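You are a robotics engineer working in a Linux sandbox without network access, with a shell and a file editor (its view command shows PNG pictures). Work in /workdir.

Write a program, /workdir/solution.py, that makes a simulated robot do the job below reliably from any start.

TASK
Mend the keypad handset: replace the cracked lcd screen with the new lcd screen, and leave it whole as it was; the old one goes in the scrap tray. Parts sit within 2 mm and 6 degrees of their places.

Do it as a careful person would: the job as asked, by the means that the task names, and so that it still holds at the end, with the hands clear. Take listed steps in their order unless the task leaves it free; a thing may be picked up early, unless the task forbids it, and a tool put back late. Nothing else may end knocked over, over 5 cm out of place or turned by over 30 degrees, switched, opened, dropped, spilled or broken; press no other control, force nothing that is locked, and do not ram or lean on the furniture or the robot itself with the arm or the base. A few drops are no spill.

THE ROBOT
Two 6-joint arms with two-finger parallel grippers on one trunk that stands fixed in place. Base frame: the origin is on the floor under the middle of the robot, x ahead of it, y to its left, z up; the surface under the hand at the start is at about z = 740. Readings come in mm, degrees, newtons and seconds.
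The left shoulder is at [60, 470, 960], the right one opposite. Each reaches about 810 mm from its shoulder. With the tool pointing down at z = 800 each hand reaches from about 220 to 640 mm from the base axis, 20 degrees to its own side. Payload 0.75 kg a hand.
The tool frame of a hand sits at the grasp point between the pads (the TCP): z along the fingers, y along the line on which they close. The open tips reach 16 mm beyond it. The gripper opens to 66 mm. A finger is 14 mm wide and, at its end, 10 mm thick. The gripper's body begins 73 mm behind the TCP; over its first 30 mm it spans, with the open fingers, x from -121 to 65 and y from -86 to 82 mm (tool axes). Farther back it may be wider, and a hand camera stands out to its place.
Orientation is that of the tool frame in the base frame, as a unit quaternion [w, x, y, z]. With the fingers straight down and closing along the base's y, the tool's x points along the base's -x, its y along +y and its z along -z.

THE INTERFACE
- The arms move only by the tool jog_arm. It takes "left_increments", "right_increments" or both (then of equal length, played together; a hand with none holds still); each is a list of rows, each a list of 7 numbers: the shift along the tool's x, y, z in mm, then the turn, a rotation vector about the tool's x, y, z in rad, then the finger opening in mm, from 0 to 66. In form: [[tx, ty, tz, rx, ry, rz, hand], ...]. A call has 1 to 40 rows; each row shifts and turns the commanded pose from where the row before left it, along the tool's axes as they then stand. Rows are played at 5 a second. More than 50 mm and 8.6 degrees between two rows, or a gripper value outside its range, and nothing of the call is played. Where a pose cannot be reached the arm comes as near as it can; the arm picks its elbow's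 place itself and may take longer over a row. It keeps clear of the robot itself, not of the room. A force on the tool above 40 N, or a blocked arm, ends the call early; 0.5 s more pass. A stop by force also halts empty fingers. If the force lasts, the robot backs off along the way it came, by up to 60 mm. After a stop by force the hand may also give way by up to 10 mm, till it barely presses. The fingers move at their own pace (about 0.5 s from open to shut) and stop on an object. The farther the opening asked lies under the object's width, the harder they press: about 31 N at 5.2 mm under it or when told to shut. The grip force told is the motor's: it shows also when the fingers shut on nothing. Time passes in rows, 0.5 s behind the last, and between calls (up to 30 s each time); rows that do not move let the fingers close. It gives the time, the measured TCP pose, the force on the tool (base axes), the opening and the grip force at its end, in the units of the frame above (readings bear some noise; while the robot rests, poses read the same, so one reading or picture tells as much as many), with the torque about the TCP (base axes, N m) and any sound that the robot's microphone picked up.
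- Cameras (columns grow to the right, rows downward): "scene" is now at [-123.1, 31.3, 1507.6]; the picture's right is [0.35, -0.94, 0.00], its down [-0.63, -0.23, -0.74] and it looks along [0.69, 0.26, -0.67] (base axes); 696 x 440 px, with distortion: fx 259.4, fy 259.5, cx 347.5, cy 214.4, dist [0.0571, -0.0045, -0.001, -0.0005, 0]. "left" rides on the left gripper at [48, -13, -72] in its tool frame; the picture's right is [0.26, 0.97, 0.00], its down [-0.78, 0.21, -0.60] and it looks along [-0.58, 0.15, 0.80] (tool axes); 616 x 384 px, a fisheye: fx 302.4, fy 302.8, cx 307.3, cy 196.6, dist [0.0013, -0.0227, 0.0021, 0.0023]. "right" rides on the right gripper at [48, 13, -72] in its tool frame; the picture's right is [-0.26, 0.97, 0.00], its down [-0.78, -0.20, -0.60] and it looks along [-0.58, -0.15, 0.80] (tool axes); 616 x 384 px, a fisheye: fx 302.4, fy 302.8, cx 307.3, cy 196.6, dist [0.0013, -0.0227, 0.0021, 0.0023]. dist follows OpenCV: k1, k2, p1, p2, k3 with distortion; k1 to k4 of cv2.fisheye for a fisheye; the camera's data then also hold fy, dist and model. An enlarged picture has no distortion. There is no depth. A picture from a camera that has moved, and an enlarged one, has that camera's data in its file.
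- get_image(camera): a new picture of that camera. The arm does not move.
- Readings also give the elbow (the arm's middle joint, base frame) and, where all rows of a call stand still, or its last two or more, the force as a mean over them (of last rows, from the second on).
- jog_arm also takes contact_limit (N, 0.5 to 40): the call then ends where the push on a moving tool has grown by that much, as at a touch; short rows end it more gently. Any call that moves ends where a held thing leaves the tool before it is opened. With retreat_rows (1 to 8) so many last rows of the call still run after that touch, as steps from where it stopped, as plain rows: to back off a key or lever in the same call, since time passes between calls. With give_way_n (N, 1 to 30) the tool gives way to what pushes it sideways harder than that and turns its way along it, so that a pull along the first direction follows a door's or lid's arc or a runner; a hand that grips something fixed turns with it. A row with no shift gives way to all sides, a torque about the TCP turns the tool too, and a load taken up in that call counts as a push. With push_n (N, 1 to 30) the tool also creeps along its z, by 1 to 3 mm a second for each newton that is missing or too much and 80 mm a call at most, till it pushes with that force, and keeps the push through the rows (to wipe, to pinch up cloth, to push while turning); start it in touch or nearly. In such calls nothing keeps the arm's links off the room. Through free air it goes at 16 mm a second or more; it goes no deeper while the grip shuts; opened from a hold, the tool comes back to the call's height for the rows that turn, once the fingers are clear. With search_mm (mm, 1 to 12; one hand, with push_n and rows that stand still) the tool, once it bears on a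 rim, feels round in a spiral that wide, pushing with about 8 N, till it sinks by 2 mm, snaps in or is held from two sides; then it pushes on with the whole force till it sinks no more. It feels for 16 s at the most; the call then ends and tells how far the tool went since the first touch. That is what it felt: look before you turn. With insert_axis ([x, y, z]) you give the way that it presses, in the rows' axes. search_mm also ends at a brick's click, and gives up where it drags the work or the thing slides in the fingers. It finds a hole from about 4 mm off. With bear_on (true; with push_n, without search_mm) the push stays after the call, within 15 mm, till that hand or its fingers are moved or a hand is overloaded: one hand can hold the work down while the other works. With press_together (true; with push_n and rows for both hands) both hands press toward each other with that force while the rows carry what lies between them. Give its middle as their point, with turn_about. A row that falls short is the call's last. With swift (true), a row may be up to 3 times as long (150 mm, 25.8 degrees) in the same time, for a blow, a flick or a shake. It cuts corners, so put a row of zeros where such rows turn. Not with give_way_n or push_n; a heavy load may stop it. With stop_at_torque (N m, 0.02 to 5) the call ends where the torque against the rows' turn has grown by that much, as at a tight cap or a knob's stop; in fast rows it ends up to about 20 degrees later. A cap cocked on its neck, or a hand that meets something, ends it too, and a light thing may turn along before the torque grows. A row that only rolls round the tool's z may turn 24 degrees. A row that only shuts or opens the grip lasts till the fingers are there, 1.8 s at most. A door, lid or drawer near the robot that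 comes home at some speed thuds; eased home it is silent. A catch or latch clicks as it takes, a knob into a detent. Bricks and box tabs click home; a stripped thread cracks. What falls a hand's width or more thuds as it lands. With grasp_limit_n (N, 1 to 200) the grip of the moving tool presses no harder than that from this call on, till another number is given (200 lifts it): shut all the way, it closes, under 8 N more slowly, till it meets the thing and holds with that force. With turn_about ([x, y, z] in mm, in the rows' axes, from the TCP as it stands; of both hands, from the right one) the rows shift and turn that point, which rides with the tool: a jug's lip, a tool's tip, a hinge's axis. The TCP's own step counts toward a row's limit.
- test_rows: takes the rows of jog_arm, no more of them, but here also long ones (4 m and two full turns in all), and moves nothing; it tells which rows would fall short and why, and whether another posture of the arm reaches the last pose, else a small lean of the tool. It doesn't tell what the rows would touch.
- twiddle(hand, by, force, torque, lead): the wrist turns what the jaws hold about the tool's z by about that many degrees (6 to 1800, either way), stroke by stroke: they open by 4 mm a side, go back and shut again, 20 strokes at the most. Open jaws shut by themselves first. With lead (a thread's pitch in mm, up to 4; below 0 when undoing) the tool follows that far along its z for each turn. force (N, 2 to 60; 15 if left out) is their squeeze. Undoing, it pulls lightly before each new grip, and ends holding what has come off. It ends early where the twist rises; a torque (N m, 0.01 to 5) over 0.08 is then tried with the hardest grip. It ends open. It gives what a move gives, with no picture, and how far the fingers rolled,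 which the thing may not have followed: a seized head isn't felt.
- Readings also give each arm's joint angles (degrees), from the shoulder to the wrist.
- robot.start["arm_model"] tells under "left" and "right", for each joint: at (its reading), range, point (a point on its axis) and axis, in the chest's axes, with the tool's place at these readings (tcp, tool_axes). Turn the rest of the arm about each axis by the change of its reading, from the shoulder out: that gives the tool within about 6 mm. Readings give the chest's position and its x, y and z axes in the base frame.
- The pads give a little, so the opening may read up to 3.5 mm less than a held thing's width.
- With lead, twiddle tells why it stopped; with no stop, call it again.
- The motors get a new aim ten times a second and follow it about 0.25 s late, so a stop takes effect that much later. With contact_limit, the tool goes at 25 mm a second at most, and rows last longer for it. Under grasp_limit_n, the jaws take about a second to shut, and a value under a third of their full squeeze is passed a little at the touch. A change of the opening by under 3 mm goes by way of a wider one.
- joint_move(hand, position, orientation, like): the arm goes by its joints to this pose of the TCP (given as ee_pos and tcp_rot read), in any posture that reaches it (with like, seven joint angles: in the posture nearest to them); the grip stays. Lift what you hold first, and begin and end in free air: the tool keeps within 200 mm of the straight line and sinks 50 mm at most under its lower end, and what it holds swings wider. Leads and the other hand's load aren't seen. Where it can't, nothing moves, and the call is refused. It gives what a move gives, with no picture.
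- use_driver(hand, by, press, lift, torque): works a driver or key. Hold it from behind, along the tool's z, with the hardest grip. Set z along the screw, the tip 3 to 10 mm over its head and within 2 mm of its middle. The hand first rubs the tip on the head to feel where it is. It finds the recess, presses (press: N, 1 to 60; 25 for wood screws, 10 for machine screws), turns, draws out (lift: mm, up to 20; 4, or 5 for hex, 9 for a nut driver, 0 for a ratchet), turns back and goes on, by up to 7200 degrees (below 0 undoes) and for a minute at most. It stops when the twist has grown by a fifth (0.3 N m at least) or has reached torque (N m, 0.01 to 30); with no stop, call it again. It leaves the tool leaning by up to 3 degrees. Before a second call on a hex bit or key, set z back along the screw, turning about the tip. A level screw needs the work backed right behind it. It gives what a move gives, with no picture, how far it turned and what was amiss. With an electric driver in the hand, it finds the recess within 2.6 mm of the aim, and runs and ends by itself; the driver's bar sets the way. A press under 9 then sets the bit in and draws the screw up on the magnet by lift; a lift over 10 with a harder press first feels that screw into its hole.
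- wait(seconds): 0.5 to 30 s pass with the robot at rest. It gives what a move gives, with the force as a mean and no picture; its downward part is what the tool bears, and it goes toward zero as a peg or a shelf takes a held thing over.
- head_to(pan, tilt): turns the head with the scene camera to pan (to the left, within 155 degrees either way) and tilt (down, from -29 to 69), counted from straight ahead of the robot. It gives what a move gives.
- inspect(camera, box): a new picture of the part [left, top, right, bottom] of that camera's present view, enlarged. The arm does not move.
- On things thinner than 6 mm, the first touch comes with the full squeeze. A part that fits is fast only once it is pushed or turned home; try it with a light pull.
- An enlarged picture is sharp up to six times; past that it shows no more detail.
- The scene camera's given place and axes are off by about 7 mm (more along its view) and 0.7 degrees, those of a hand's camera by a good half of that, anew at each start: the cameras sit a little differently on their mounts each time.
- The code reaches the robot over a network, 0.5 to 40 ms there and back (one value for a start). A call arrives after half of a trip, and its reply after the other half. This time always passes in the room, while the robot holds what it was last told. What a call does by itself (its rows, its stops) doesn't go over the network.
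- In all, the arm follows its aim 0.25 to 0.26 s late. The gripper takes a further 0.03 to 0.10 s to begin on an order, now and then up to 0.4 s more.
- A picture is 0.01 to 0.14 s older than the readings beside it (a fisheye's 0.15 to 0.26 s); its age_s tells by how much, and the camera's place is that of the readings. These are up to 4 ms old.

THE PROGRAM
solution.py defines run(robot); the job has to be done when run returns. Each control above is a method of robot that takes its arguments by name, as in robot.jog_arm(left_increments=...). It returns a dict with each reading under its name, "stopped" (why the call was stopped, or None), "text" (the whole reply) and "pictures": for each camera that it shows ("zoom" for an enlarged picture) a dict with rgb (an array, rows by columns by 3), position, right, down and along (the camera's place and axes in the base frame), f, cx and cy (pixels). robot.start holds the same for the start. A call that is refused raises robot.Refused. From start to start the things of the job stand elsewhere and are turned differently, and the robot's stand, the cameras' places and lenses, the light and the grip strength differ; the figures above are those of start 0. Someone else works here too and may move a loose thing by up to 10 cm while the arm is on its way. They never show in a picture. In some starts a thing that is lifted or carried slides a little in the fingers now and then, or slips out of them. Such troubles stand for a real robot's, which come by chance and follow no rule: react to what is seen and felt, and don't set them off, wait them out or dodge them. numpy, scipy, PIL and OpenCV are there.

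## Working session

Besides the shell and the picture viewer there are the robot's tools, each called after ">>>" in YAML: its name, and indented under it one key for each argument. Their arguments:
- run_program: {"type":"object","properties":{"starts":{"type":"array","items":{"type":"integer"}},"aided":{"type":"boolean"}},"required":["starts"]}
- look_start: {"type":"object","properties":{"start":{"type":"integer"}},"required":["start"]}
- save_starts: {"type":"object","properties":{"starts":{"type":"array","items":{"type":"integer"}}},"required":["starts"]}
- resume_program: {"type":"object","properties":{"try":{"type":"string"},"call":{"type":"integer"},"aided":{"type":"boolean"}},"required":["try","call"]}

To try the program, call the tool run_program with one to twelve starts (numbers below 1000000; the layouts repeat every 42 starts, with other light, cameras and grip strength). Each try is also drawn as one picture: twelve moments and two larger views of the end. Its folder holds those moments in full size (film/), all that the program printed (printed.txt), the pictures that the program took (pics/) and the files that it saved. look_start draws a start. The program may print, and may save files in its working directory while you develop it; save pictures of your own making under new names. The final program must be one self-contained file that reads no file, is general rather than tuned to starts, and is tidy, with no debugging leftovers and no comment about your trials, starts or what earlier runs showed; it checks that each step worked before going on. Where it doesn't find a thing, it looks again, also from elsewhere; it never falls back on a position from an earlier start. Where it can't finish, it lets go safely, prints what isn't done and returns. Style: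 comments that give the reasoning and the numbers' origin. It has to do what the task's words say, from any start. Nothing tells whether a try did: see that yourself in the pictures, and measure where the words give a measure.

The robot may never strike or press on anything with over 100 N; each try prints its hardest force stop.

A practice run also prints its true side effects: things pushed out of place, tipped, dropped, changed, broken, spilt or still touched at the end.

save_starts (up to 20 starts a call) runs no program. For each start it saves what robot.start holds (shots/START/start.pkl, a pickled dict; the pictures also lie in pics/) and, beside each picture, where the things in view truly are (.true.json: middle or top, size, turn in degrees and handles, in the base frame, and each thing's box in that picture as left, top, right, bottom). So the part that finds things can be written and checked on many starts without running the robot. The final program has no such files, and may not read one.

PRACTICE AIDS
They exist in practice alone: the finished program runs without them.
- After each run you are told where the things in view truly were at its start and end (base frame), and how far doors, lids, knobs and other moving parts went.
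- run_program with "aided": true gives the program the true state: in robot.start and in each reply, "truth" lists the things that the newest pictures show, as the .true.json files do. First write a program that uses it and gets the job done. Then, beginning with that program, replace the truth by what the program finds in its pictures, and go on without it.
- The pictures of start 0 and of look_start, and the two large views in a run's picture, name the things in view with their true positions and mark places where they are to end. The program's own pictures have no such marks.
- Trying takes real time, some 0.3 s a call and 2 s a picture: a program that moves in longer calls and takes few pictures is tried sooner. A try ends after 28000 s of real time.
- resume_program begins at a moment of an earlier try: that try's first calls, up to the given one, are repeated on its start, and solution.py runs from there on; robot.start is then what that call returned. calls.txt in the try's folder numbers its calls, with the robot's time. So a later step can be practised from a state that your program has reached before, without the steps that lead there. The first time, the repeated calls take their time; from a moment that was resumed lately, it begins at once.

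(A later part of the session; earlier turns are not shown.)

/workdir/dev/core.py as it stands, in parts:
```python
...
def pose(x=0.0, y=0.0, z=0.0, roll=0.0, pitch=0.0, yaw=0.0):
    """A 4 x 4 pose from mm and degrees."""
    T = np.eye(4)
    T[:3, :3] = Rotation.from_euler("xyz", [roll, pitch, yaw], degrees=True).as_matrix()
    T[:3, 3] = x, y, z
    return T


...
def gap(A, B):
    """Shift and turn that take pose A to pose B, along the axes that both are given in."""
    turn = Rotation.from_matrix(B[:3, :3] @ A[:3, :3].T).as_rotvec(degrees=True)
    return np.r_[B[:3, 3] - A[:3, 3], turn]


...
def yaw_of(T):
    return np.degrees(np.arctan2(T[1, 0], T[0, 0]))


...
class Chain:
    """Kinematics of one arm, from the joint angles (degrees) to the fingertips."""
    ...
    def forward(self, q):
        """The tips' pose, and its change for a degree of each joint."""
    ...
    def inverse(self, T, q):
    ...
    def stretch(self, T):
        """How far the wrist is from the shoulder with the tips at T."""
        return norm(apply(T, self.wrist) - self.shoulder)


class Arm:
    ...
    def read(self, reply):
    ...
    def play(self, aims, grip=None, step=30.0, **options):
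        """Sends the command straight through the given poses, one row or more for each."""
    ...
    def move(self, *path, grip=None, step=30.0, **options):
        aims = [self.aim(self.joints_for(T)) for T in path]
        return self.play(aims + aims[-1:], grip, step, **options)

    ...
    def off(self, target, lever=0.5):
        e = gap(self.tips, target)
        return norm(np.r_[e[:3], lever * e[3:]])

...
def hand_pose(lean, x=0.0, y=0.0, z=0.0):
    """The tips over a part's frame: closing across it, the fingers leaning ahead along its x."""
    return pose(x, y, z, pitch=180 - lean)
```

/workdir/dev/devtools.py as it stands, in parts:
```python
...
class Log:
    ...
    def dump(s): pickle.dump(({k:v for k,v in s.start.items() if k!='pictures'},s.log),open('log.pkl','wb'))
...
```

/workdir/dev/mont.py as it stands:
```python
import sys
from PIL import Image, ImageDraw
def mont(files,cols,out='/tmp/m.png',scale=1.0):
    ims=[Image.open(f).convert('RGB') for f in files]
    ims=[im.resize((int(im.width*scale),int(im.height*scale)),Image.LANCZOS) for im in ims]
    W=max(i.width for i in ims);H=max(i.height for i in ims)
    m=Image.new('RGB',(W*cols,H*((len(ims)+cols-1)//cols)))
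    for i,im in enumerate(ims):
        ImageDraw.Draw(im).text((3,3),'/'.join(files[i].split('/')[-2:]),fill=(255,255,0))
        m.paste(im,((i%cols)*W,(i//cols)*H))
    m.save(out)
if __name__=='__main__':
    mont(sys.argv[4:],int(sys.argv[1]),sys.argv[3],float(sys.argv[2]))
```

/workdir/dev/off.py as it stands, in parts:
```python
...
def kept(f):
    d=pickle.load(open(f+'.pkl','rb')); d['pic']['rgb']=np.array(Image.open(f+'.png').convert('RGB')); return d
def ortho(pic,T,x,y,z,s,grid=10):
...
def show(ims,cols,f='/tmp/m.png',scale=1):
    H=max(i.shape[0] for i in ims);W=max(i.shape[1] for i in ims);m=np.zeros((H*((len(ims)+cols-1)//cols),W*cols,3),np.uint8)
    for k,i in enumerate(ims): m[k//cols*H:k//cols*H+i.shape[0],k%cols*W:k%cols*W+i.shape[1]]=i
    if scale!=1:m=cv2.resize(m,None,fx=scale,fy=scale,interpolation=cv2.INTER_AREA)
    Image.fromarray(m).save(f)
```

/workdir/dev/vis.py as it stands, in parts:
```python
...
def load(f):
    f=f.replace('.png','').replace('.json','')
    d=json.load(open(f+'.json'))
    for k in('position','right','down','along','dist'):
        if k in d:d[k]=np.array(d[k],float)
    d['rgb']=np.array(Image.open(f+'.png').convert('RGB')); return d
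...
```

```bash
cd /workdir; grep -v "^       " runs/007_start2/printed.txt | cut -c1-190 | head -75
```

```text
1 front_a 41/41 [365.56 -54.18 771.58  -0.96] tips [ 2.25  2.25 47.69 -0.23 -2.14  0.95] part 68/92 in site [-0.53  0.12  0.1  -0.01  0.06 -0.1 ]
2 front_b 28/43 [365.61 -54.53 772.    -0.9 ] tips [-0.83  0.11  9.18  0.18  0.05 -0.32] part 71/96 in site [ 0.52  0.19 -0.09  0.14  0.   -0.08]
   end [ 0.09  0.37 -0.23  0.16 -0.02 -0.03] [-3.9 -5.  -1.2]
3 front_c 32/44 [365.65 -54.4  771.91  -1.1 ] tips [ 0.57  0.42 -0.14  0.2  -0.26  0.09] part 69/95 in site [-0.77  0.16 -0.13  0.22  0.03 -0.08]
   >> 32 heard: pop
   grip 49.1 32.8
4 front_d 29/43 [365.72 -54.49 771.88  -1.07] tips [ 0.91  0.39  0.39  0.02 -0.32  0.07] part 73/95 in site [-0.35  0.29  0.13  0.13 -0.06 -0.  ]
5 front_e 32/43 [367.15 -55.83 771.82  -0.89] tips [-0.21  1.46 14.34 -0.02 -0.36  0.31] part 75/94 in site [-1.42  1.38 13.7  -0.86 -0.4   0.23]
   held [   1.25   -0.07    0.55    0.08 -176.03   -1.3 ] 49.1
6 front_f 25/36 [ 331.79 -228.58  750.69  -18.33] tips [  1.11 -27.41  46.29   1.74   0.24   1.17] part 80/96 in site [ -0.18 -27.5   45.37  -0.06   0.59   1.08]
7 front_g 7/32 [ 332.29 -228.54  750.63  -18.43] tips [  1.43 -34.38  16.13   2.35  -0.43   0.33] part 86/96 in site [  0.13 -34.49  15.24   0.25   0.04   0.2 ]
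   end [-1.56 -0.14 -0.36  0.15  0.23 -0.22] [0.3 1.8 3.9]
8 front_h 16/32 [ 330.83 -230.26  749.28  -18.37] tips [  0.67 -33.43   7.18   2.32  -0.48  -0.16] part 86/96 in site [ -0.66 -33.56   6.41   0.62   0.2   -0.27]
9 front_i 28/34 [ 332.12 -229.05  751.17  -18.48] tips [ -2.01 -38.46  35.12   1.73   0.09  -0.33] part 89/96 in site [ -2.13 -34.48   5.16   0.1    0.1   -0.62]
10 bezel_a 34/37 [365.82 -52.9  772.65  -0.87] tips [25.85 -5.55 46.93 -0.58 -0.24 -0.32] part 67/67 in site [23.97 -0.01 -1.1   0.    0.07 -0.01]
11 bezel_b 32/39 [365.42 -53.78 771.87  -0.95] tips [23.47  0.2  12.85 -0.49  0.57  0.  ] part 67/67 in site [23.8   0.03 -1.14  0.01 -0.15 -0.03]
   end [ 0.21  0.39 -0.07  0.07 -0.08  0.15] [ 3.9  4.3 -1.2]
12 bezel_c 31/39 [366.14 -54.27 771.86  -0.95] tips [23.28  0.89  2.54  0.1  -0.07  0.13] part 67/67 in site [23.46  0.09 -1.2  -0.03 -0.32 -0.01]
   grip 39.7 32.7
13 bezel_d 29/39 [366.17 -53.78 771.9   -1.04] tips [23.41  0.19  2.58 -0.05 -0.31  0.28] part 61/67 in site [23.18  0.03 -0.99 -0.01 -0.3  -0.  ]
   >> 98 heard: pop
14 bezel_e 31/39 [368.14 -54.6  770.31  -1.  ] tips [22.07  1.55 18.36  0.04 -0.32  0.16] part 60/67 in site [21.95  1.41 14.6  -0.08 -0.38 -0.12]
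   held [   0.4    -0.14    3.74    0.42 -176.06   -0.2 ] 39.7
15 bezel_f 26/35 [ 332.07 -227.81  748.98  -18.15] tips [39.51 29.81 48.71  0.58  0.16  0.32] part 38/67 in site [35.96 29.54 43.98  0.63  2.3   0.12]
16 bezel_g 23/30 [ 331.21 -228.03  750.68  -18.15] tips [43.57 27.98 14.6  -0.02 -2.03  0.11] part 52/67 in site [40.02 27.67 10.12 -1.    0.51 -0.86]
   end [ 0.74  0.62 -0.04  0.12 -0.17 -0.  ] [0.6 1.2 2.7]
17 bezel_h 21/29 [ 331.16 -228.07  750.41  -18.34] tips [43.96 29.3   7.75  1.13 -2.59  1.17] part 62/67 in site [43.93 29.24  3.95  1.04 -2.41  0.95]
18 bezel_i 26/33 [ 331.96 -227.9   749.19  -18.3 ] tips [41.79 24.39 37.67  0.33 -2.44  1.25] part 38/67 in site [38.14 29.9   2.62 -0.03  0.06  0.86]
19 old_a 34/37 [365.91 -53.11 772.11  -0.76] tips [27.91 -4.54 46.94 -0.28 -0.32 -0.74] part 80/80 in site [23.81 -0.01 -0.38 -0.01  0.21 -0.08]
20 old_b 31/39 [365.2  -53.33 771.93  -0.97] tips [25.68  1.91 13.44  0.33 -0.2   0.01] part 72/80 in site [23.63  0.04 -0.44 -0.02  0.27 -0.11]
   end [ 0.31  0.06 -0.15  0.04 -0.07  0.17] [-2.1 -2.6 -0.7]
21 old_c 29/39 [366.78 -52.18 772.37  -0.88] tips [22.38 -1.1   1.71 -0.1   0.1  -0.04] part 74/80 in site [23.27 -0.02 -0.44  0.01  0.15 -0.04]
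   grip 35.0 33.2
22 old_d 29/39 [366.07 -53.91 772.03  -0.97] tips [23.93 -0.04  2.04 -0.15 -0.27  0.13] part 68/80 in site [23.4  -0.13 -0.13 -0.13  0.17 -0.02]
23 old_e 31/39 [365.75 -53.73 771.93  -0.97] tips [23.92 -0.78 15.05 -0.26 -0.17  0.06] part 67/80 in site [23.42 -0.89 12.88 -0.41  0.22 -0.1 ]
   held [   0.66   -0.09    2.13    0.23 -175.61   -0.24] 35.0
24 empty 21/38 [363.96 -53.96 772.25  -0.9 ] tips [22.87 -3.03 41.76 -0.98  1.05 -0.21] part 63/80 in site [22.3  -3.15 39.68 -1.29  1.46 -0.38]
25 empty 27/37 [369.96 -55.83 771.08  -1.13] tips [ 36.15   0.25  28.08  -0.72 -10.76   0.37] part 64/80 in site [ 36.1    0.11  25.76  -1.01 -10.41   0.11]
26 empty 32/41 [366.01 -53.14 771.55  -0.94] tips [34.11 13.48 35.72  3.89 -9.52 59.58] part 48/80 in site [34.19 13.23 33.42  3.81 -9.34 59.4 ]
stretch 574.0877558427829
27 pocket 39/39 [365.76 -53.88 771.49  -0.87] tips [27.29  4.93 27.12  2.65 -1.73  0.46] 
28 pocket 33/33 [368.07 -55.43 769.55  -1.48] tips [ 52.58   3.21  22.74   1.34 -21.15   0.11] 
29 pocket 38/38 [366.61 -53.65 770.76  -1.05] tips [ 40.39  25.17  22.15   6.35 -15.61  59.58] 
30 new_a 38/52 [ 330.73 -230.76  751.01  -18.47] tips [-43.15  33.54  49.43   2.38  -0.94   0.02] part 80/80 in site [-44.37  28.04   2.96  -0.03   0.07  -0.03]
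31 new_b 36/52 [ 331.48 -230.27  751.06  -18.43] tips [-44.4   25.89  14.62  -0.3    0.15  -0.13] part 77/80 in site [-44.46  27.99   2.98  -0.04   0.07  -0.08]
   end [-0.05  0.62  0.02  0.15  0.14 -0.2 ] [-1.1 -0.9 -5.4]
32 new_c 33/52 [ 331.41 -229.53  751.29  -18.45] tips [-44.42  27.86   4.59   0.07   0.15  -0.25] part 80/80 in site [-44.46  27.94   3.03  -0.03   0.01  -0.1 ]
   grip 35.1 33.6
33 new_d 32/52 [ 331.52 -230.48  751.11  -18.4 ] tips [-43.66  29.3    5.95   0.2    0.02  -0.07] part 61/80 in site [-43.26  29.11   3.98   0.02   0.04  -0.14]
34 new_e 35/52 [ 331.32 -230.29  751.    -18.22] tips [-43.17  29.58  20.16   0.25  -0.1    0.14] part 75/80 in site [-43.1   29.62  19.36   4.56  -0.36   0.34]
   held [  -0.01    0.04    0.8    -0.06 -176.15    6.64] 35.1
35 new_f 21/37 [362.9  -52.59 771.62  -0.76] tips [27.5  -4.74 39.56 -4.45  0.51 -1.05] part 62/80 in site [27.47 -4.75 38.92 -0.08  0.33 -0.86]
36 new_g 24/39 [364.44 -53.37 772.37  -0.77] tips [21.16  0.04  9.91 -4.82  0.62 -0.32] part 71/80 in site [21.15  0.05  9.17 -0.37  0.46 -0.1 ]
   end [ 0.45  0.    0.91  0.11 -0.15  0.28] [5.9 7.5 2.2]
37 new_h 23/39 [365.23 -53.51 772.14  -0.69] tips [23.66  0.1   1.88 -4.41  0.1  -0.03] part 70/80 in site [23.67  0.1   1.1   0.01 -0.08  0.19]
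38 new_i 33/39 [365.03 -53.71 772.15  -0.79] tips [22.37 -2.96 24.02 -5.3   0.27 -0.07] part 70/80 in site [23.96 -0.19 -0.55  0.03  0.2  -0.68]
39 bezel_a 26/36 [ 332.09 -228.75  748.26  -18.11] tips [37.24 30.2  54.4   0.02 -0.51  0.92] part 40/67 in site [38.8  27.72  2.25 -0.04  0.08  1.01]
40 bezel_b 21/31 [ 331.82 -227.96  750.47  -18.22] tips [40.36 27.13 12.8   0.23 -0.65  1.21] part 40/67 in site [38.1  27.58  1.51 -0.06  0.27  1.02]
   end [ 0.41  0.57  0.27  0.19 -0.05  0.1 ] [-1.2  0.8  2.1]
41 bezel_c 23/30 [ 331.34 -227.53  750.61  -18.31] tips [38.86 28.04  4.88  0.31  0.15  1.21] part 37/67 in site [38.32 27.58  0.95 -0.16  0.49  1.11]
   grip 21.5 32.8
42 bezel_d 19/30 [ 331.14 -228.24  750.79  -18.29] tips [38.27 28.08  4.2   0.19  0.42  0.99] part 30/67 in site [38.54 27.54  0.89 -0.03  0.41  1.11]
43 bezel_e 1/32 [ 331.23 -227.97  750.54  -18.29] tips [38.3  27.69 18.27  0.19  0.43  1.21] part 33/67 in site [42.66 23.26 11.07  0.47  1.73  1.63]
   held [  -3.81   -4.54    7.44   -0.62 -174.7     0.48] 21.5
44 bezel_f 20/41 [375.46 -43.47 775.09  -1.38] tips [ 8.97 -8.67 44.13 -0.36 -0.48  0.15] part 44/67 in site [15.06 -8.42 34.34 -0.29 -1.95  0.41]
45 bezel_g 1/40 [375.47 -43.25 774.98  -1.32] tips [19.27  0.57 19.82 -0.06  1.35 -0.26] part 44/67 in site [24.94  0.92  9.72  0.64  0.46  0.48]
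   end [ 0.36 -0.35  4.95 -0.17 -0.05 -0.01] [2.7 2.3 2.8]
46 bezel_h 6/41 [376.5  -43.19 776.08  -1.4 ] tips [17.58 -0.59 13.9  -0.92  0.98 -0.71] part 44/67 in site [22.59 -0.28  4.12  0.59  4.08  0.12]
47 bezel_i 10/39 [376.63 -42.47 776.33  -1.53] tips [14.65 -5.03 31.21 -2.11  1.78 -0.77] part 21/67 in site [28.6  -6.48 -0.44  0.04 -0.09  1.86]
48 front_a 1/40 [ 336.33 -238.08  750.57  -18.27] tips [-11.72 -23.25  51.16   0.7   -0.    -0.32] part 0/81 in site [ -6.17 -38.44   5.16   0.1    0.1   -0.62]
49 front_b 0/33 [ 336.34 -238.08  750.57  -18.28] tips [ -6.64 -38.8   15.17   0.03  -0.02  -0.7 ] part 2/96 in site [-10.13 -33.94   5.2    0.1    0.1   -0.31]
   end [-0.31 -0.1   0.1  -0.09  0.04 -0.2 ] [-1.2 -0.1  3.2]
50 front_c 0/34 [ 336.34 -238.09  750.57  -18.28] tips [-10.39 -34.14   5.26  -0.1    0.    -0.5 ] part 2/96 in site [-14.16 -35.25   5.36   0.09   0.1   -1.49]
   grip 0.2 25.7
51 front_d 1/34 [ 336.49 -237.61  750.33  -18.24] tips [ -9.42 -34.32   4.38   0.02  -0.21  -0.59] part 4/96 in site [-14.02 -35.74   5.48   0.08   0.03   1.07]
```

View /workdir/runs/007_start2/film.png

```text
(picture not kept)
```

```bash
cd /workdir; python3 dev/mont.py 3 0.8 /tmp/m.png runs/007_start2/{17_*,18_*,27_*,28_*,29_*,37_*}.png; grep -n "" runs/007_start2/printed.txt | sed -n '1,400p' | awk '/^[0-9]+:3[67] /{p=1} /^[0-9]+:39 /{p=0} p' | cut -c1-120
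```

```text
110:36 new_g 24/39 [364.44 -53.37 772.37  -0.77] tips [21.16  0.04  9.91 -4.82  0.62 -0.32] part 71/80 in site [21.15  0
111:       [ 0.41  0.38  8.33  0.05 -0.04  0.05] [ 4.5  8.1 -1. ]
112:       [ 0.8   0.08  8.13  0.08 -0.07 -0.01] [6.3 7.3 0.2]
113:       [-1.15  0.41  5.91  0.09 -0.16  0.2 ] [2.6 3.4 1.4]
114:       [-0.69 -0.74  4.05 -0.03  0.25 -0.16] [-8.  -9.7  1.3]
115:       [-0.02 -1.14  3.23 -0.17  0.06  0.04] [-6.2 -9.   1.3]
116:       [-1.22  0.14  2.94 -0.11  0.02  0.17] [-6.1 -9.7  2.2]
117:       [ 0.65  0.75  2.21  0.22 -0.21  0.08] [-3.9 -5.2  1.3]
118:       [ 0.85  0.47  1.8   0.23 -0.15 -0.12] [-4.8 -6.   2. ]
119:       [ 0.28 -0.1   1.13 -0.08  0.08 -0.15] [-1.3 -4.8  2.8]
120:       [ 0.28 -0.    1.04 -0.03  0.06 -0.14] [6.1 7.5 2. ]
121:       [ 0.38 -0.03  1.03 -0.04 -0.    0.21] [5.  8.  3.4]
122:       [ 0.52  0.01  0.93 -0.02 -0.02  0.21] [5.1 6.3 3.2]
123:       [ 0.45  0.    0.91  0.11 -0.15  0.28] [5.9 7.5 2.2]
124:   end [ 0.45  0.    0.91  0.11 -0.15  0.28] [5.9 7.5 2.2]
125:37 new_h 23/39 [365.23 -53.51 772.14  -0.69] tips [23.66  0.1   1.88 -4.41  0.1  -0.03] part 70/80 in site [23.67  0
126:38 new_i 33/39 [365.03 -53.71 772.15  -0.79] tips [22.37 -2.96 24.02 -5.3   0.27 -0.07] part 70/80 in site [23.96 -0
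```

View /tmp/m.png

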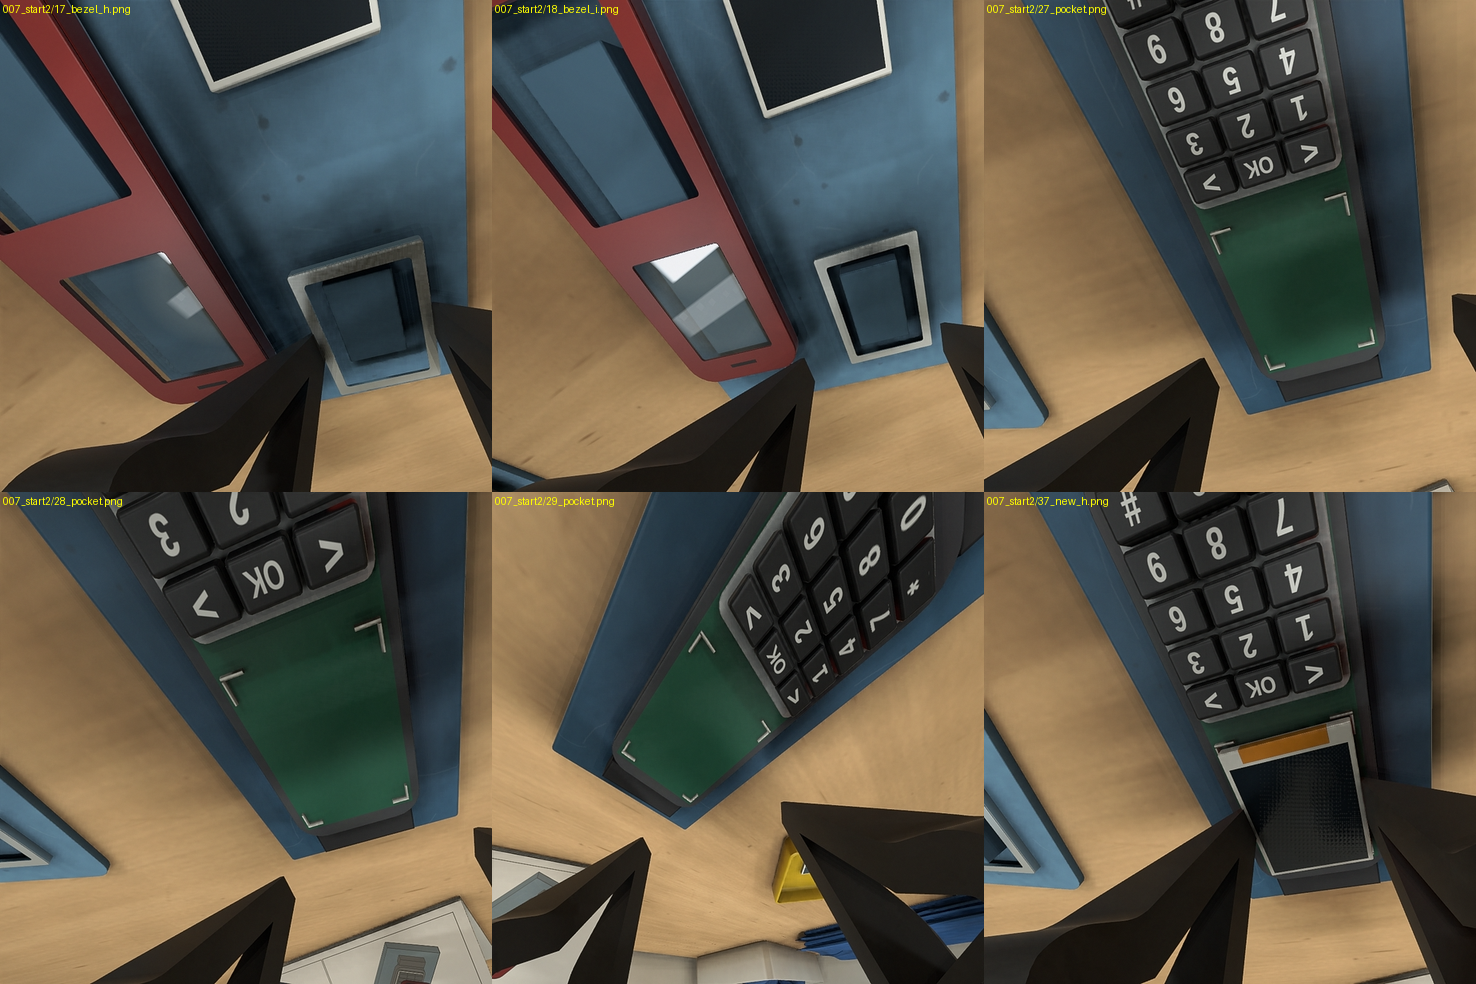

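```bash
cd /workdir; cat > dev/reach.py <<'EOF'
exec(open('/workdir/dev/off.py').read())
def things(s):
    t={}
    for f in glob.glob(f'/workdir/shots/{s}/pics/*.true.json'):
        for k in json.load(open(f))['things']: t[k['name']]=k
    return t
if __name__=='__main__':
  for s in range(20):
    st=pickle.load(open(f'/workdir/shots/{s}/start.pkl','rb')); t=things(s)
    C={a:Chain(st['arm_model'][a],np.array(st['chest position'])) for a in('left','right')}
    P=lambda n,z:pose(*t[n]['centre'][:2],z,yaw=t[n]['yaw']+90) if n in t else None
    H,B,T=P('phone holder',772),P('spare screen board',755),P('scrap tray',760)
    def lean(a,F,lim=590):
        for l in range(4,70):
            if C[a].stretch(F@hand_pose(l))<lim: return l
        return 99
    def radial(a,F):
        d=F[:3,3]-C[a].shoulder
        return lean(a,pose(*F[:3,3],yaw=np.degrees(np.arctan2(d[1],d[0]))))
    f=lambda F:'(%4d %4d %4d)'%(F[0,3],F[1,3],yaw_of(F)) if F is not None else '      -         '
    print('%2d'%s,f(H),f(B),f(T),'LCD R/L',lean('right',H@pose(24)),lean('left',H@pose(24)),'| new R/L',lean('right',B@pose(-44,28)),lean('left',B@pose(-44,28)),'bez',lean('right',B@pose(40,28)),'| tray R/L',(radial('right',T),radial('left',T)) if T is not None else '', [ (n[:8],k['centre'][:2]) for n,k in t.items() if 'leaflet' in n and 'keypad' in n])
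EOF
python3 dev/reach.py; python3 dev/mont.py 3 0.6 /tmp/m.png runs/007_start2/{32_*,33_*,34_*,38_*,39_*,41_*}.png
```

```text
 0 ( 415    0    0) ( 394 -160  -13) ( 416  205   31) LCD R/L 8 8 | new R/L 4 37 bez 4 | tray R/L (58, 4) [('keypad p', [668.0, 77.0])]
 1 ( 465  -50    0) ( 468 -214   -9) ( 496  109   29) LCD R/L 6 47 | new R/L 4 99 bez 4 | tray R/L (41, 4) []
 2 ( 365  -50    0) ( 332 -225  -17) ( 403  137  -37) LCD R/L 4 15 | new R/L 4 99 bez 4 | tray R/L (32, 4) [('keypad p', [700.0, -173.0])]
 3 ( 465 -100    0) ( 451 -235   -1) ( 402  105    3) LCD R/L 4 99 | new R/L 4 99 bez 4 | tray R/L (23, 4) [('keypad p', [789.0, -232.0])]
 4 ( 365    0    0) ( 372 -187  -28) ( 390  197  -27) LCD R/L 4 4 | new R/L 4 33 bez 4 | tray R/L (48, 4) [('keypad p', [701.0, 13.0])]
 5 ( 365   50    0) ( 425 -141   19) ( 365  198  -40) LCD R/L 15 4 | new R/L 4 99 bez 4 | tray R/L (44, 4) [('keypad p', [676.0, 100.0])]
 6 ( 365    0    0) ( 371 -163   13) ( 323  161   22) LCD R/L 4 4 | new R/L 4 99 bez 4 | tray R/L (27, 4) [('keypad p', [635.0, -46.0])]
 7 ( 415    0    0) ( 442 -190   10) ( 361  173   -2) LCD R/L 8 8 | new R/L 4 99 bez 4 | tray R/L (36, 4) [('keypad p', [727.0, 110.0])]
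 8 ( 465  -50    0) ( 519 -209    6) ( 480  140   24) LCD R/L 6 47 | new R/L 4 99 bez 4 | tray R/L (47, 4) []
 9 ( 365    0    0) ( 370 -196    9) ( 316  139  -22) LCD R/L 4 4 | new R/L 4 99 bez 4 | tray R/L (21, 4) [('keypad p', [636.0, -29.0])]
10 ( 365 -100    0) ( 366 -270  -18) ( 382   98   15) LCD R/L 4 99 | new R/L 4 99 bez 4 | tray R/L (19, 4) [('keypad p', [696.0, -87.0])]
11 ( 465  -50    0) ( 549 -243   28) ( 500  115  -12) LCD R/L 6 47 | new R/L 4 99 bez 4 | tray R/L (43, 4) []
12 ( 415 -100    0) ( 412 -293   17) ( 435   80   25) LCD R/L 4 99 | new R/L 4 99 bez 4 | tray R/L (22, 4) [('keypad p', [710.0, -25.0])]
13 ( 465 -100    0) ( 456 -294  -15) ( 475  108   22) LCD R/L 4 99 | new R/L 4 99 bez 4 | tray R/L (36, 4) []
14 ( 415    0    0) ( 379 -160   15) ( 397  145   27) LCD R/L 8 8 | new R/L 4 99 bez 4 | tray R/L (33, 4) []
15 ( 365  -50    0) ( 355 -259   -2) ( 356  127  -29) LCD R/L 4 15 | new R/L 4 99 bez 4 | tray R/L (22, 4) [('keypad p', [729.0, -103.0])]
16 ( 415   50    0) ( 354 -128  -15) ( 375  229    5) LCD R/L 29 4 | new R/L 4 13 bez 4 | tray R/L (60, 4) []
17 ( 515 -150    0) ( 467 -308  -25) ( 478   20   13) LCD R/L 4 99 | new R/L 4 99 bez 4 | tray R/L (16, 8) []
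18 ( 415 -150    0) ( 396 -287   -4) ( 382   11  -35) LCD R/L 4 99 | new R/L 4 99 bez 4 | tray R/L (4, 4) [('keypad p', [682.0, -212.0])]
19 ( 415 -100    0) ( 376 -281  -28) ( 396   41  -28) LCD R/L 4 99 | new R/L 4 99 bez 4 | tray R/L (7, 4) [('keypad p', [711.0, -136.0])]
```

View /tmp/m.png

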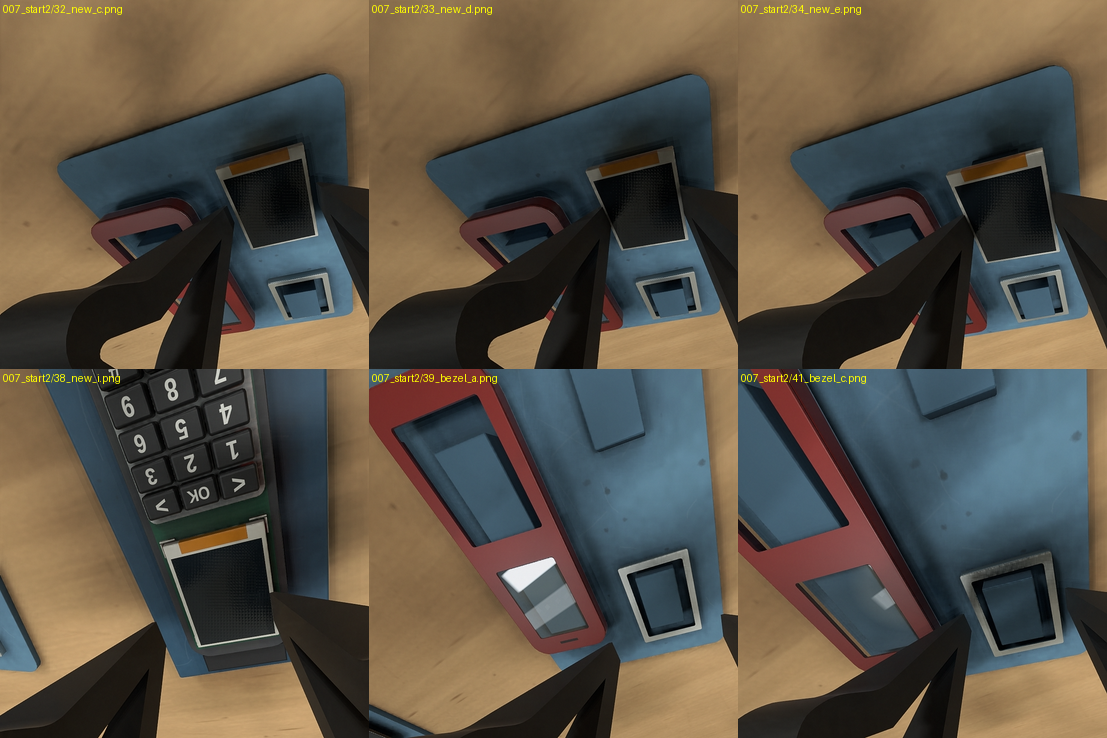

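```bash
cd /workdir; cat > dev/ba6.py <<'EOF'
exec(open('/workdir/dev/off.py').read())
D='/workdir/runs/007_start2/'
ds=[kept(glob.glob(D+n+'_*.png')[0][:-4]) for n in ('27','28','29','38','11')]
show([ortho(d['pic'],d['T'],(-62,62),(-27,27),z,7,5) for d,z in zip(ds,(1.5,1.5,1.5,4,5))]+[],5)
EOF
python3 dev/ba6.py
```

```text
(no output)
```

View /tmp/m.png

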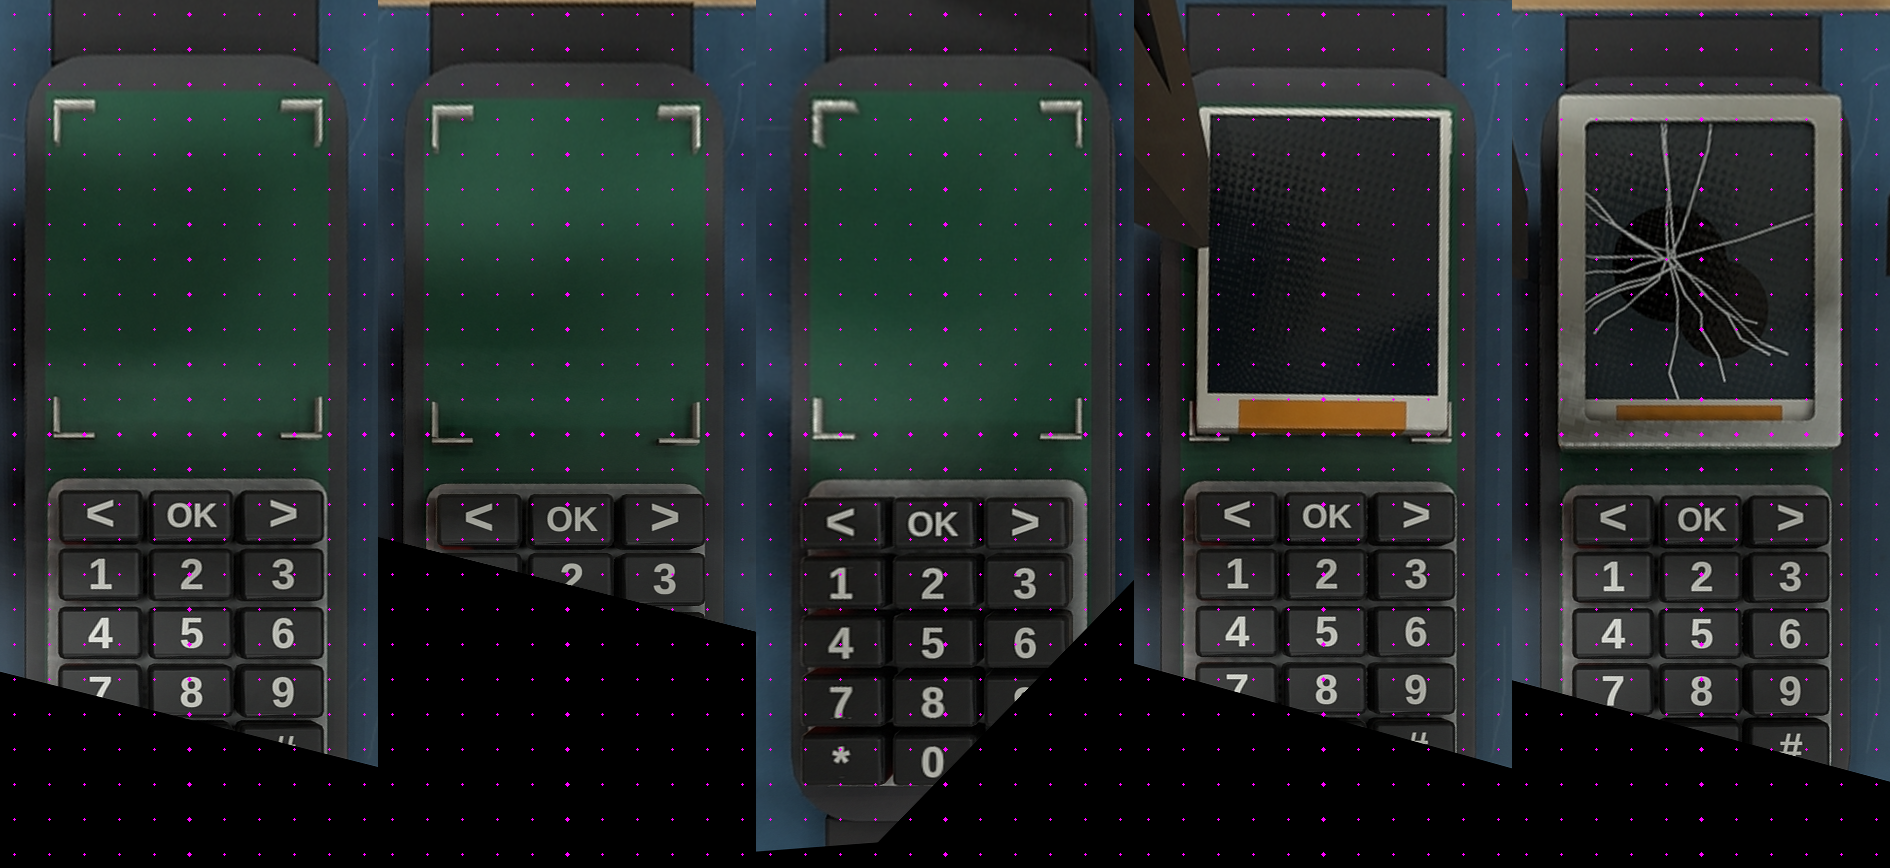

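```bash
cd /workdir; cat > dev/e4.py <<'EOF'
def run(robot):
    robot=Log(robot)
    np.set_printoptions(formatter={'float':lambda x:'%5.2f'%x})
    R=Arm(robot,'right')
    t=hand_pose(4,380,-50,830)
    R.move(t); R.read(robot.wait(seconds=20))
    qc=R.chain.inverse(R.command,R.q); q0=R.q.copy(); t0=R.tips
    F=lambda d:R.chain.forward(qc+d)[0]
    e=np.eye(6); out={}
    def series(name,fs):
        a=[]
        for f in fs:
            f(); a.append(np.r_[R.q-q0,gap(t0,R.tips)[:3]])
        a=np.array(a); out[name]=a
        print(name); print(' j4',a[:,3]); print(' j5',a[:,4])
    series('zero1',[lambda:R.play([R.command])]*16)
    series('zero3',[lambda:R.play([R.command]*3)]*16)
    series('wait',[lambda:R.read(robot.wait(seconds=1))]*16)
    series('tiny',[(lambda k=k:R.play([F(e[0]*.01*(k%2))])) for k in range(16)])
    series('j1small',[(lambda k=k:R.play([F(e[0]*.2*(k%2))])) for k in range(16)])
    series('j1small+rest',[(lambda k=k:R.play([F(e[0]*.2*(k%2))]*3)) for k in range(16)])
    series('j2ramp',[(lambda k=k:R.play([F(e[1]*.15*k)])) for k in range(16)])
    series('j2back',[(lambda k=k:R.play([F(e[1]*.15*(15-2*k))])) for k in range(16)])
    series('j3ramp',[(lambda k=k:R.play([F(e[2]*.15*k)])) for k in range(16)])
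    series('j1ramp',[(lambda k=k:R.play([F(e[0]*.08*k)])) for k in range(16)])
    pickle.dump(out,open('out.pkl','wb')); robot.dump()
EOF
cat dev/core.py dev/devtools.py dev/e4.py > solution.py
```

```text
(no output)
```

>>> run_program:
  starts: [2]
  aided: true

```text
start 2: the program ran to its end; ended at 168 s after 162 calls; force stops 0; side effects: none; picture: runs/008_start2/film.png
truly, at the start (base frame, mm): new lcd screen middle [298.0, -186.0, 755.0], turned -107.0 degrees; keypad phone middle [365.0, -50.0, 767.0], turned -90.0 degrees; keypad middle [337.0, -50.0, 774.0], turned -90.0 degrees; screen bezel middle [389.0, -50.0, 773.0], turned -90.0 degrees; phone front middle [365.0, -50.0, 772.0], turned -90.0 degrees; cracked lcd screen middle [389.0, -50.0, 772.0], turned -90.0 degrees; scrap top [403.0, 137.0, 744.0], turned -127.0 degrees; spare screen board middle [332.0, -225.0, 750.0], turned -107.0 degrees; scrap tray middle [403.0, 137.0, 751.0], turned -127.0 degrees; phone holder middle [365.0, -50.0, 753.0], turned -90.0 degrees; keypad phone leaflet middle [700.0, -173.0, 873.0], turned -73.0 degrees; pressure plate middle [465.0, -533.0, 757.0], turned -90.0 degrees; replacement screen middle [305.0, -533.0, 754.0], turned -90.0 degrees; phone board middle [385.0, -625.0, 746.0], turned -90.0 degrees; foam pad middle [465.0, -625.0, 755.0], turned -90.0 degrees; purple phone middle [305.0, -625.0, 757.0], turned -90.0 degrees
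truly, at the end (base frame, mm): new lcd screen middle [298.0, -186.0, 755.0], turned -107.0 degrees; keypad phone middle [365.0, -50.0, 767.0], turned -90.0 degrees; keypad middle [337.0, -50.0, 774.0], turned -90.0 degrees; screen bezel middle [389.0, -50.0, 773.0], turned -90.0 degrees; phone front middle [365.0, -50.0, 772.0], turned -90.0 degrees; cracked lcd screen middle [389.0, -50.0, 772.0], turned -90.0 degrees; scrap top [403.0, 137.0, 744.0], turned -127.0 degrees; phone holder middle [365.0, -50.0, 753.0], turned -90.0 degrees; scrap tray middle [403.0, 137.0, 751.0], turned -127.0 degrees; spare screen board middle [332.0, -225.0, 750.0], turned -107.0 degrees; keypad phone leaflet middle [700.0, -173.0, 873.0], turned -73.0 degrees
zero1
 j4 [ 0.00  0.00  0.00  0.00  0.00  0.00  0.00  0.00  0.00  0.00  0.00  0.00  0.00  0.00  0.00  0.00]
 j5 [ 0.00 -0.01  0.02  0.02  0.02  0.02  0.03  0.03  0.03  0.03  0.02  0.02  0.02  0.01  0.00  0.00]
zero3
 j4 [ 0.00  0.01 -0.01 -0.01 -0.01 -0.01 -0.01 -0.01 -0.01 -0.01 -0.01 -0.01 -0.01 -0.01 -0.01 -0.01]
 j5 [ 0.00  0.01  0.01  0.00  0.00 -0.00 -0.01 -0.01  0.00  0.00  0.00 -0.00  0.04  0.04  0.03  0.03]
wait
 j4 [-0.01 -0.01 -0.00 -0.00 -0.00 -0.00 -0.00 -0.02 -0.02 -0.02 -0.02 -0.02 -0.02 -0.02 -0.02 -0.02]
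 j5 [ 0.03  0.03  0.05  0.05  0.05  0.04  0.04  0.05  0.05  0.05  0.05  0.04  0.04  0.06  0.06  0.06]
tiny
 j4 [-0.02 -0.02 -0.01 -0.01  0.01  0.01 -0.01 -0.01 -0.01 -0.02 -0.01 -0.02 -0.01 -0.01 -0.01 -0.01]
 j5 [ 0.06  0.06  0.17  0.16  0.15  0.14  0.16  0.16  0.15  0.15  0.14  0.20  0.24  0.23  0.22  0.21]
j1small
 j4 [-0.01 -0.01 -0.01 -0.00 -0.00 -0.03 -0.02 -0.02 -0.04 -0.02 -0.02 -0.02 -0.02 -0.02 -0.02 -0.01]
 j5 [ 0.21  0.19  0.19  0.19  0.21  0.25  0.24  0.24  0.24  0.22  0.22  0.22  0.21  0.16  0.15  0.16]
j1small+rest
 j4 [-0.01 -0.01 -0.01 -0.01 -0.03 -0.02 -0.03 -0.10 -0.09 -0.09 -0.09 -0.09 -0.09 -0.09 -0.09 -0.09]
 j5 [ 0.16  0.15  0.14  0.15  0.22 -0.18  0.20  0.22  0.26  0.31  0.31  0.30  0.31  0.31  0.28  0.23]
j2ramp
 j4 [-0.10 -0.10 -0.10  0.00  0.03  0.02 -0.11 -0.10 -0.08 -0.01  0.00 -0.18 -0.19 -0.10 -0.10 -0.10]
 j5 [ 0.18  0.09 -0.00  0.06  0.14 -0.06  0.19  0.01 -0.10  0.02 -0.19  0.22  0.01  0.19  0.22 -0.10]
j2back
 j4 [-0.08 -0.10 -0.04 -0.05  0.01  0.10  0.09  0.08 -0.23 -0.02 -0.00 -0.02 -0.03 -0.02 -0.03 -0.10]
 j5 [-0.18  0.14  0.02  0.54  0.21  0.28  0.11  0.52  0.27  0.02  0.23  0.34  0.42 -0.09  0.13  0.09]
j3ramp
 j4 [-0.05 -0.19 -0.11 -0.08 -0.10  0.02  0.02 -0.11 -0.12  0.01  0.01 -0.21 -0.11 -0.04 -0.01 -0.12]
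 j5 [-0.23 -0.08  0.13  0.15 -0.19 -0.10 -0.16  0.11  0.04  0.01 -0.09  0.11  0.01 -0.15  0.02  0.32]
j1ramp
 j4 [-0.13 -0.12 -0.12 -0.11 -0.11 -0.13 -0.12 -0.11 -0.10 -0.13 -0.12 -0.13 -0.11 -0.12 -0.17 -0.20]
 j5 [ 0.40  0.28  0.31  0.29 -0.11 -0.12 -0.09 -0.15  0.21  0.23  0.22  0.30 -0.08 -0.08 -0.10  0.23]
```

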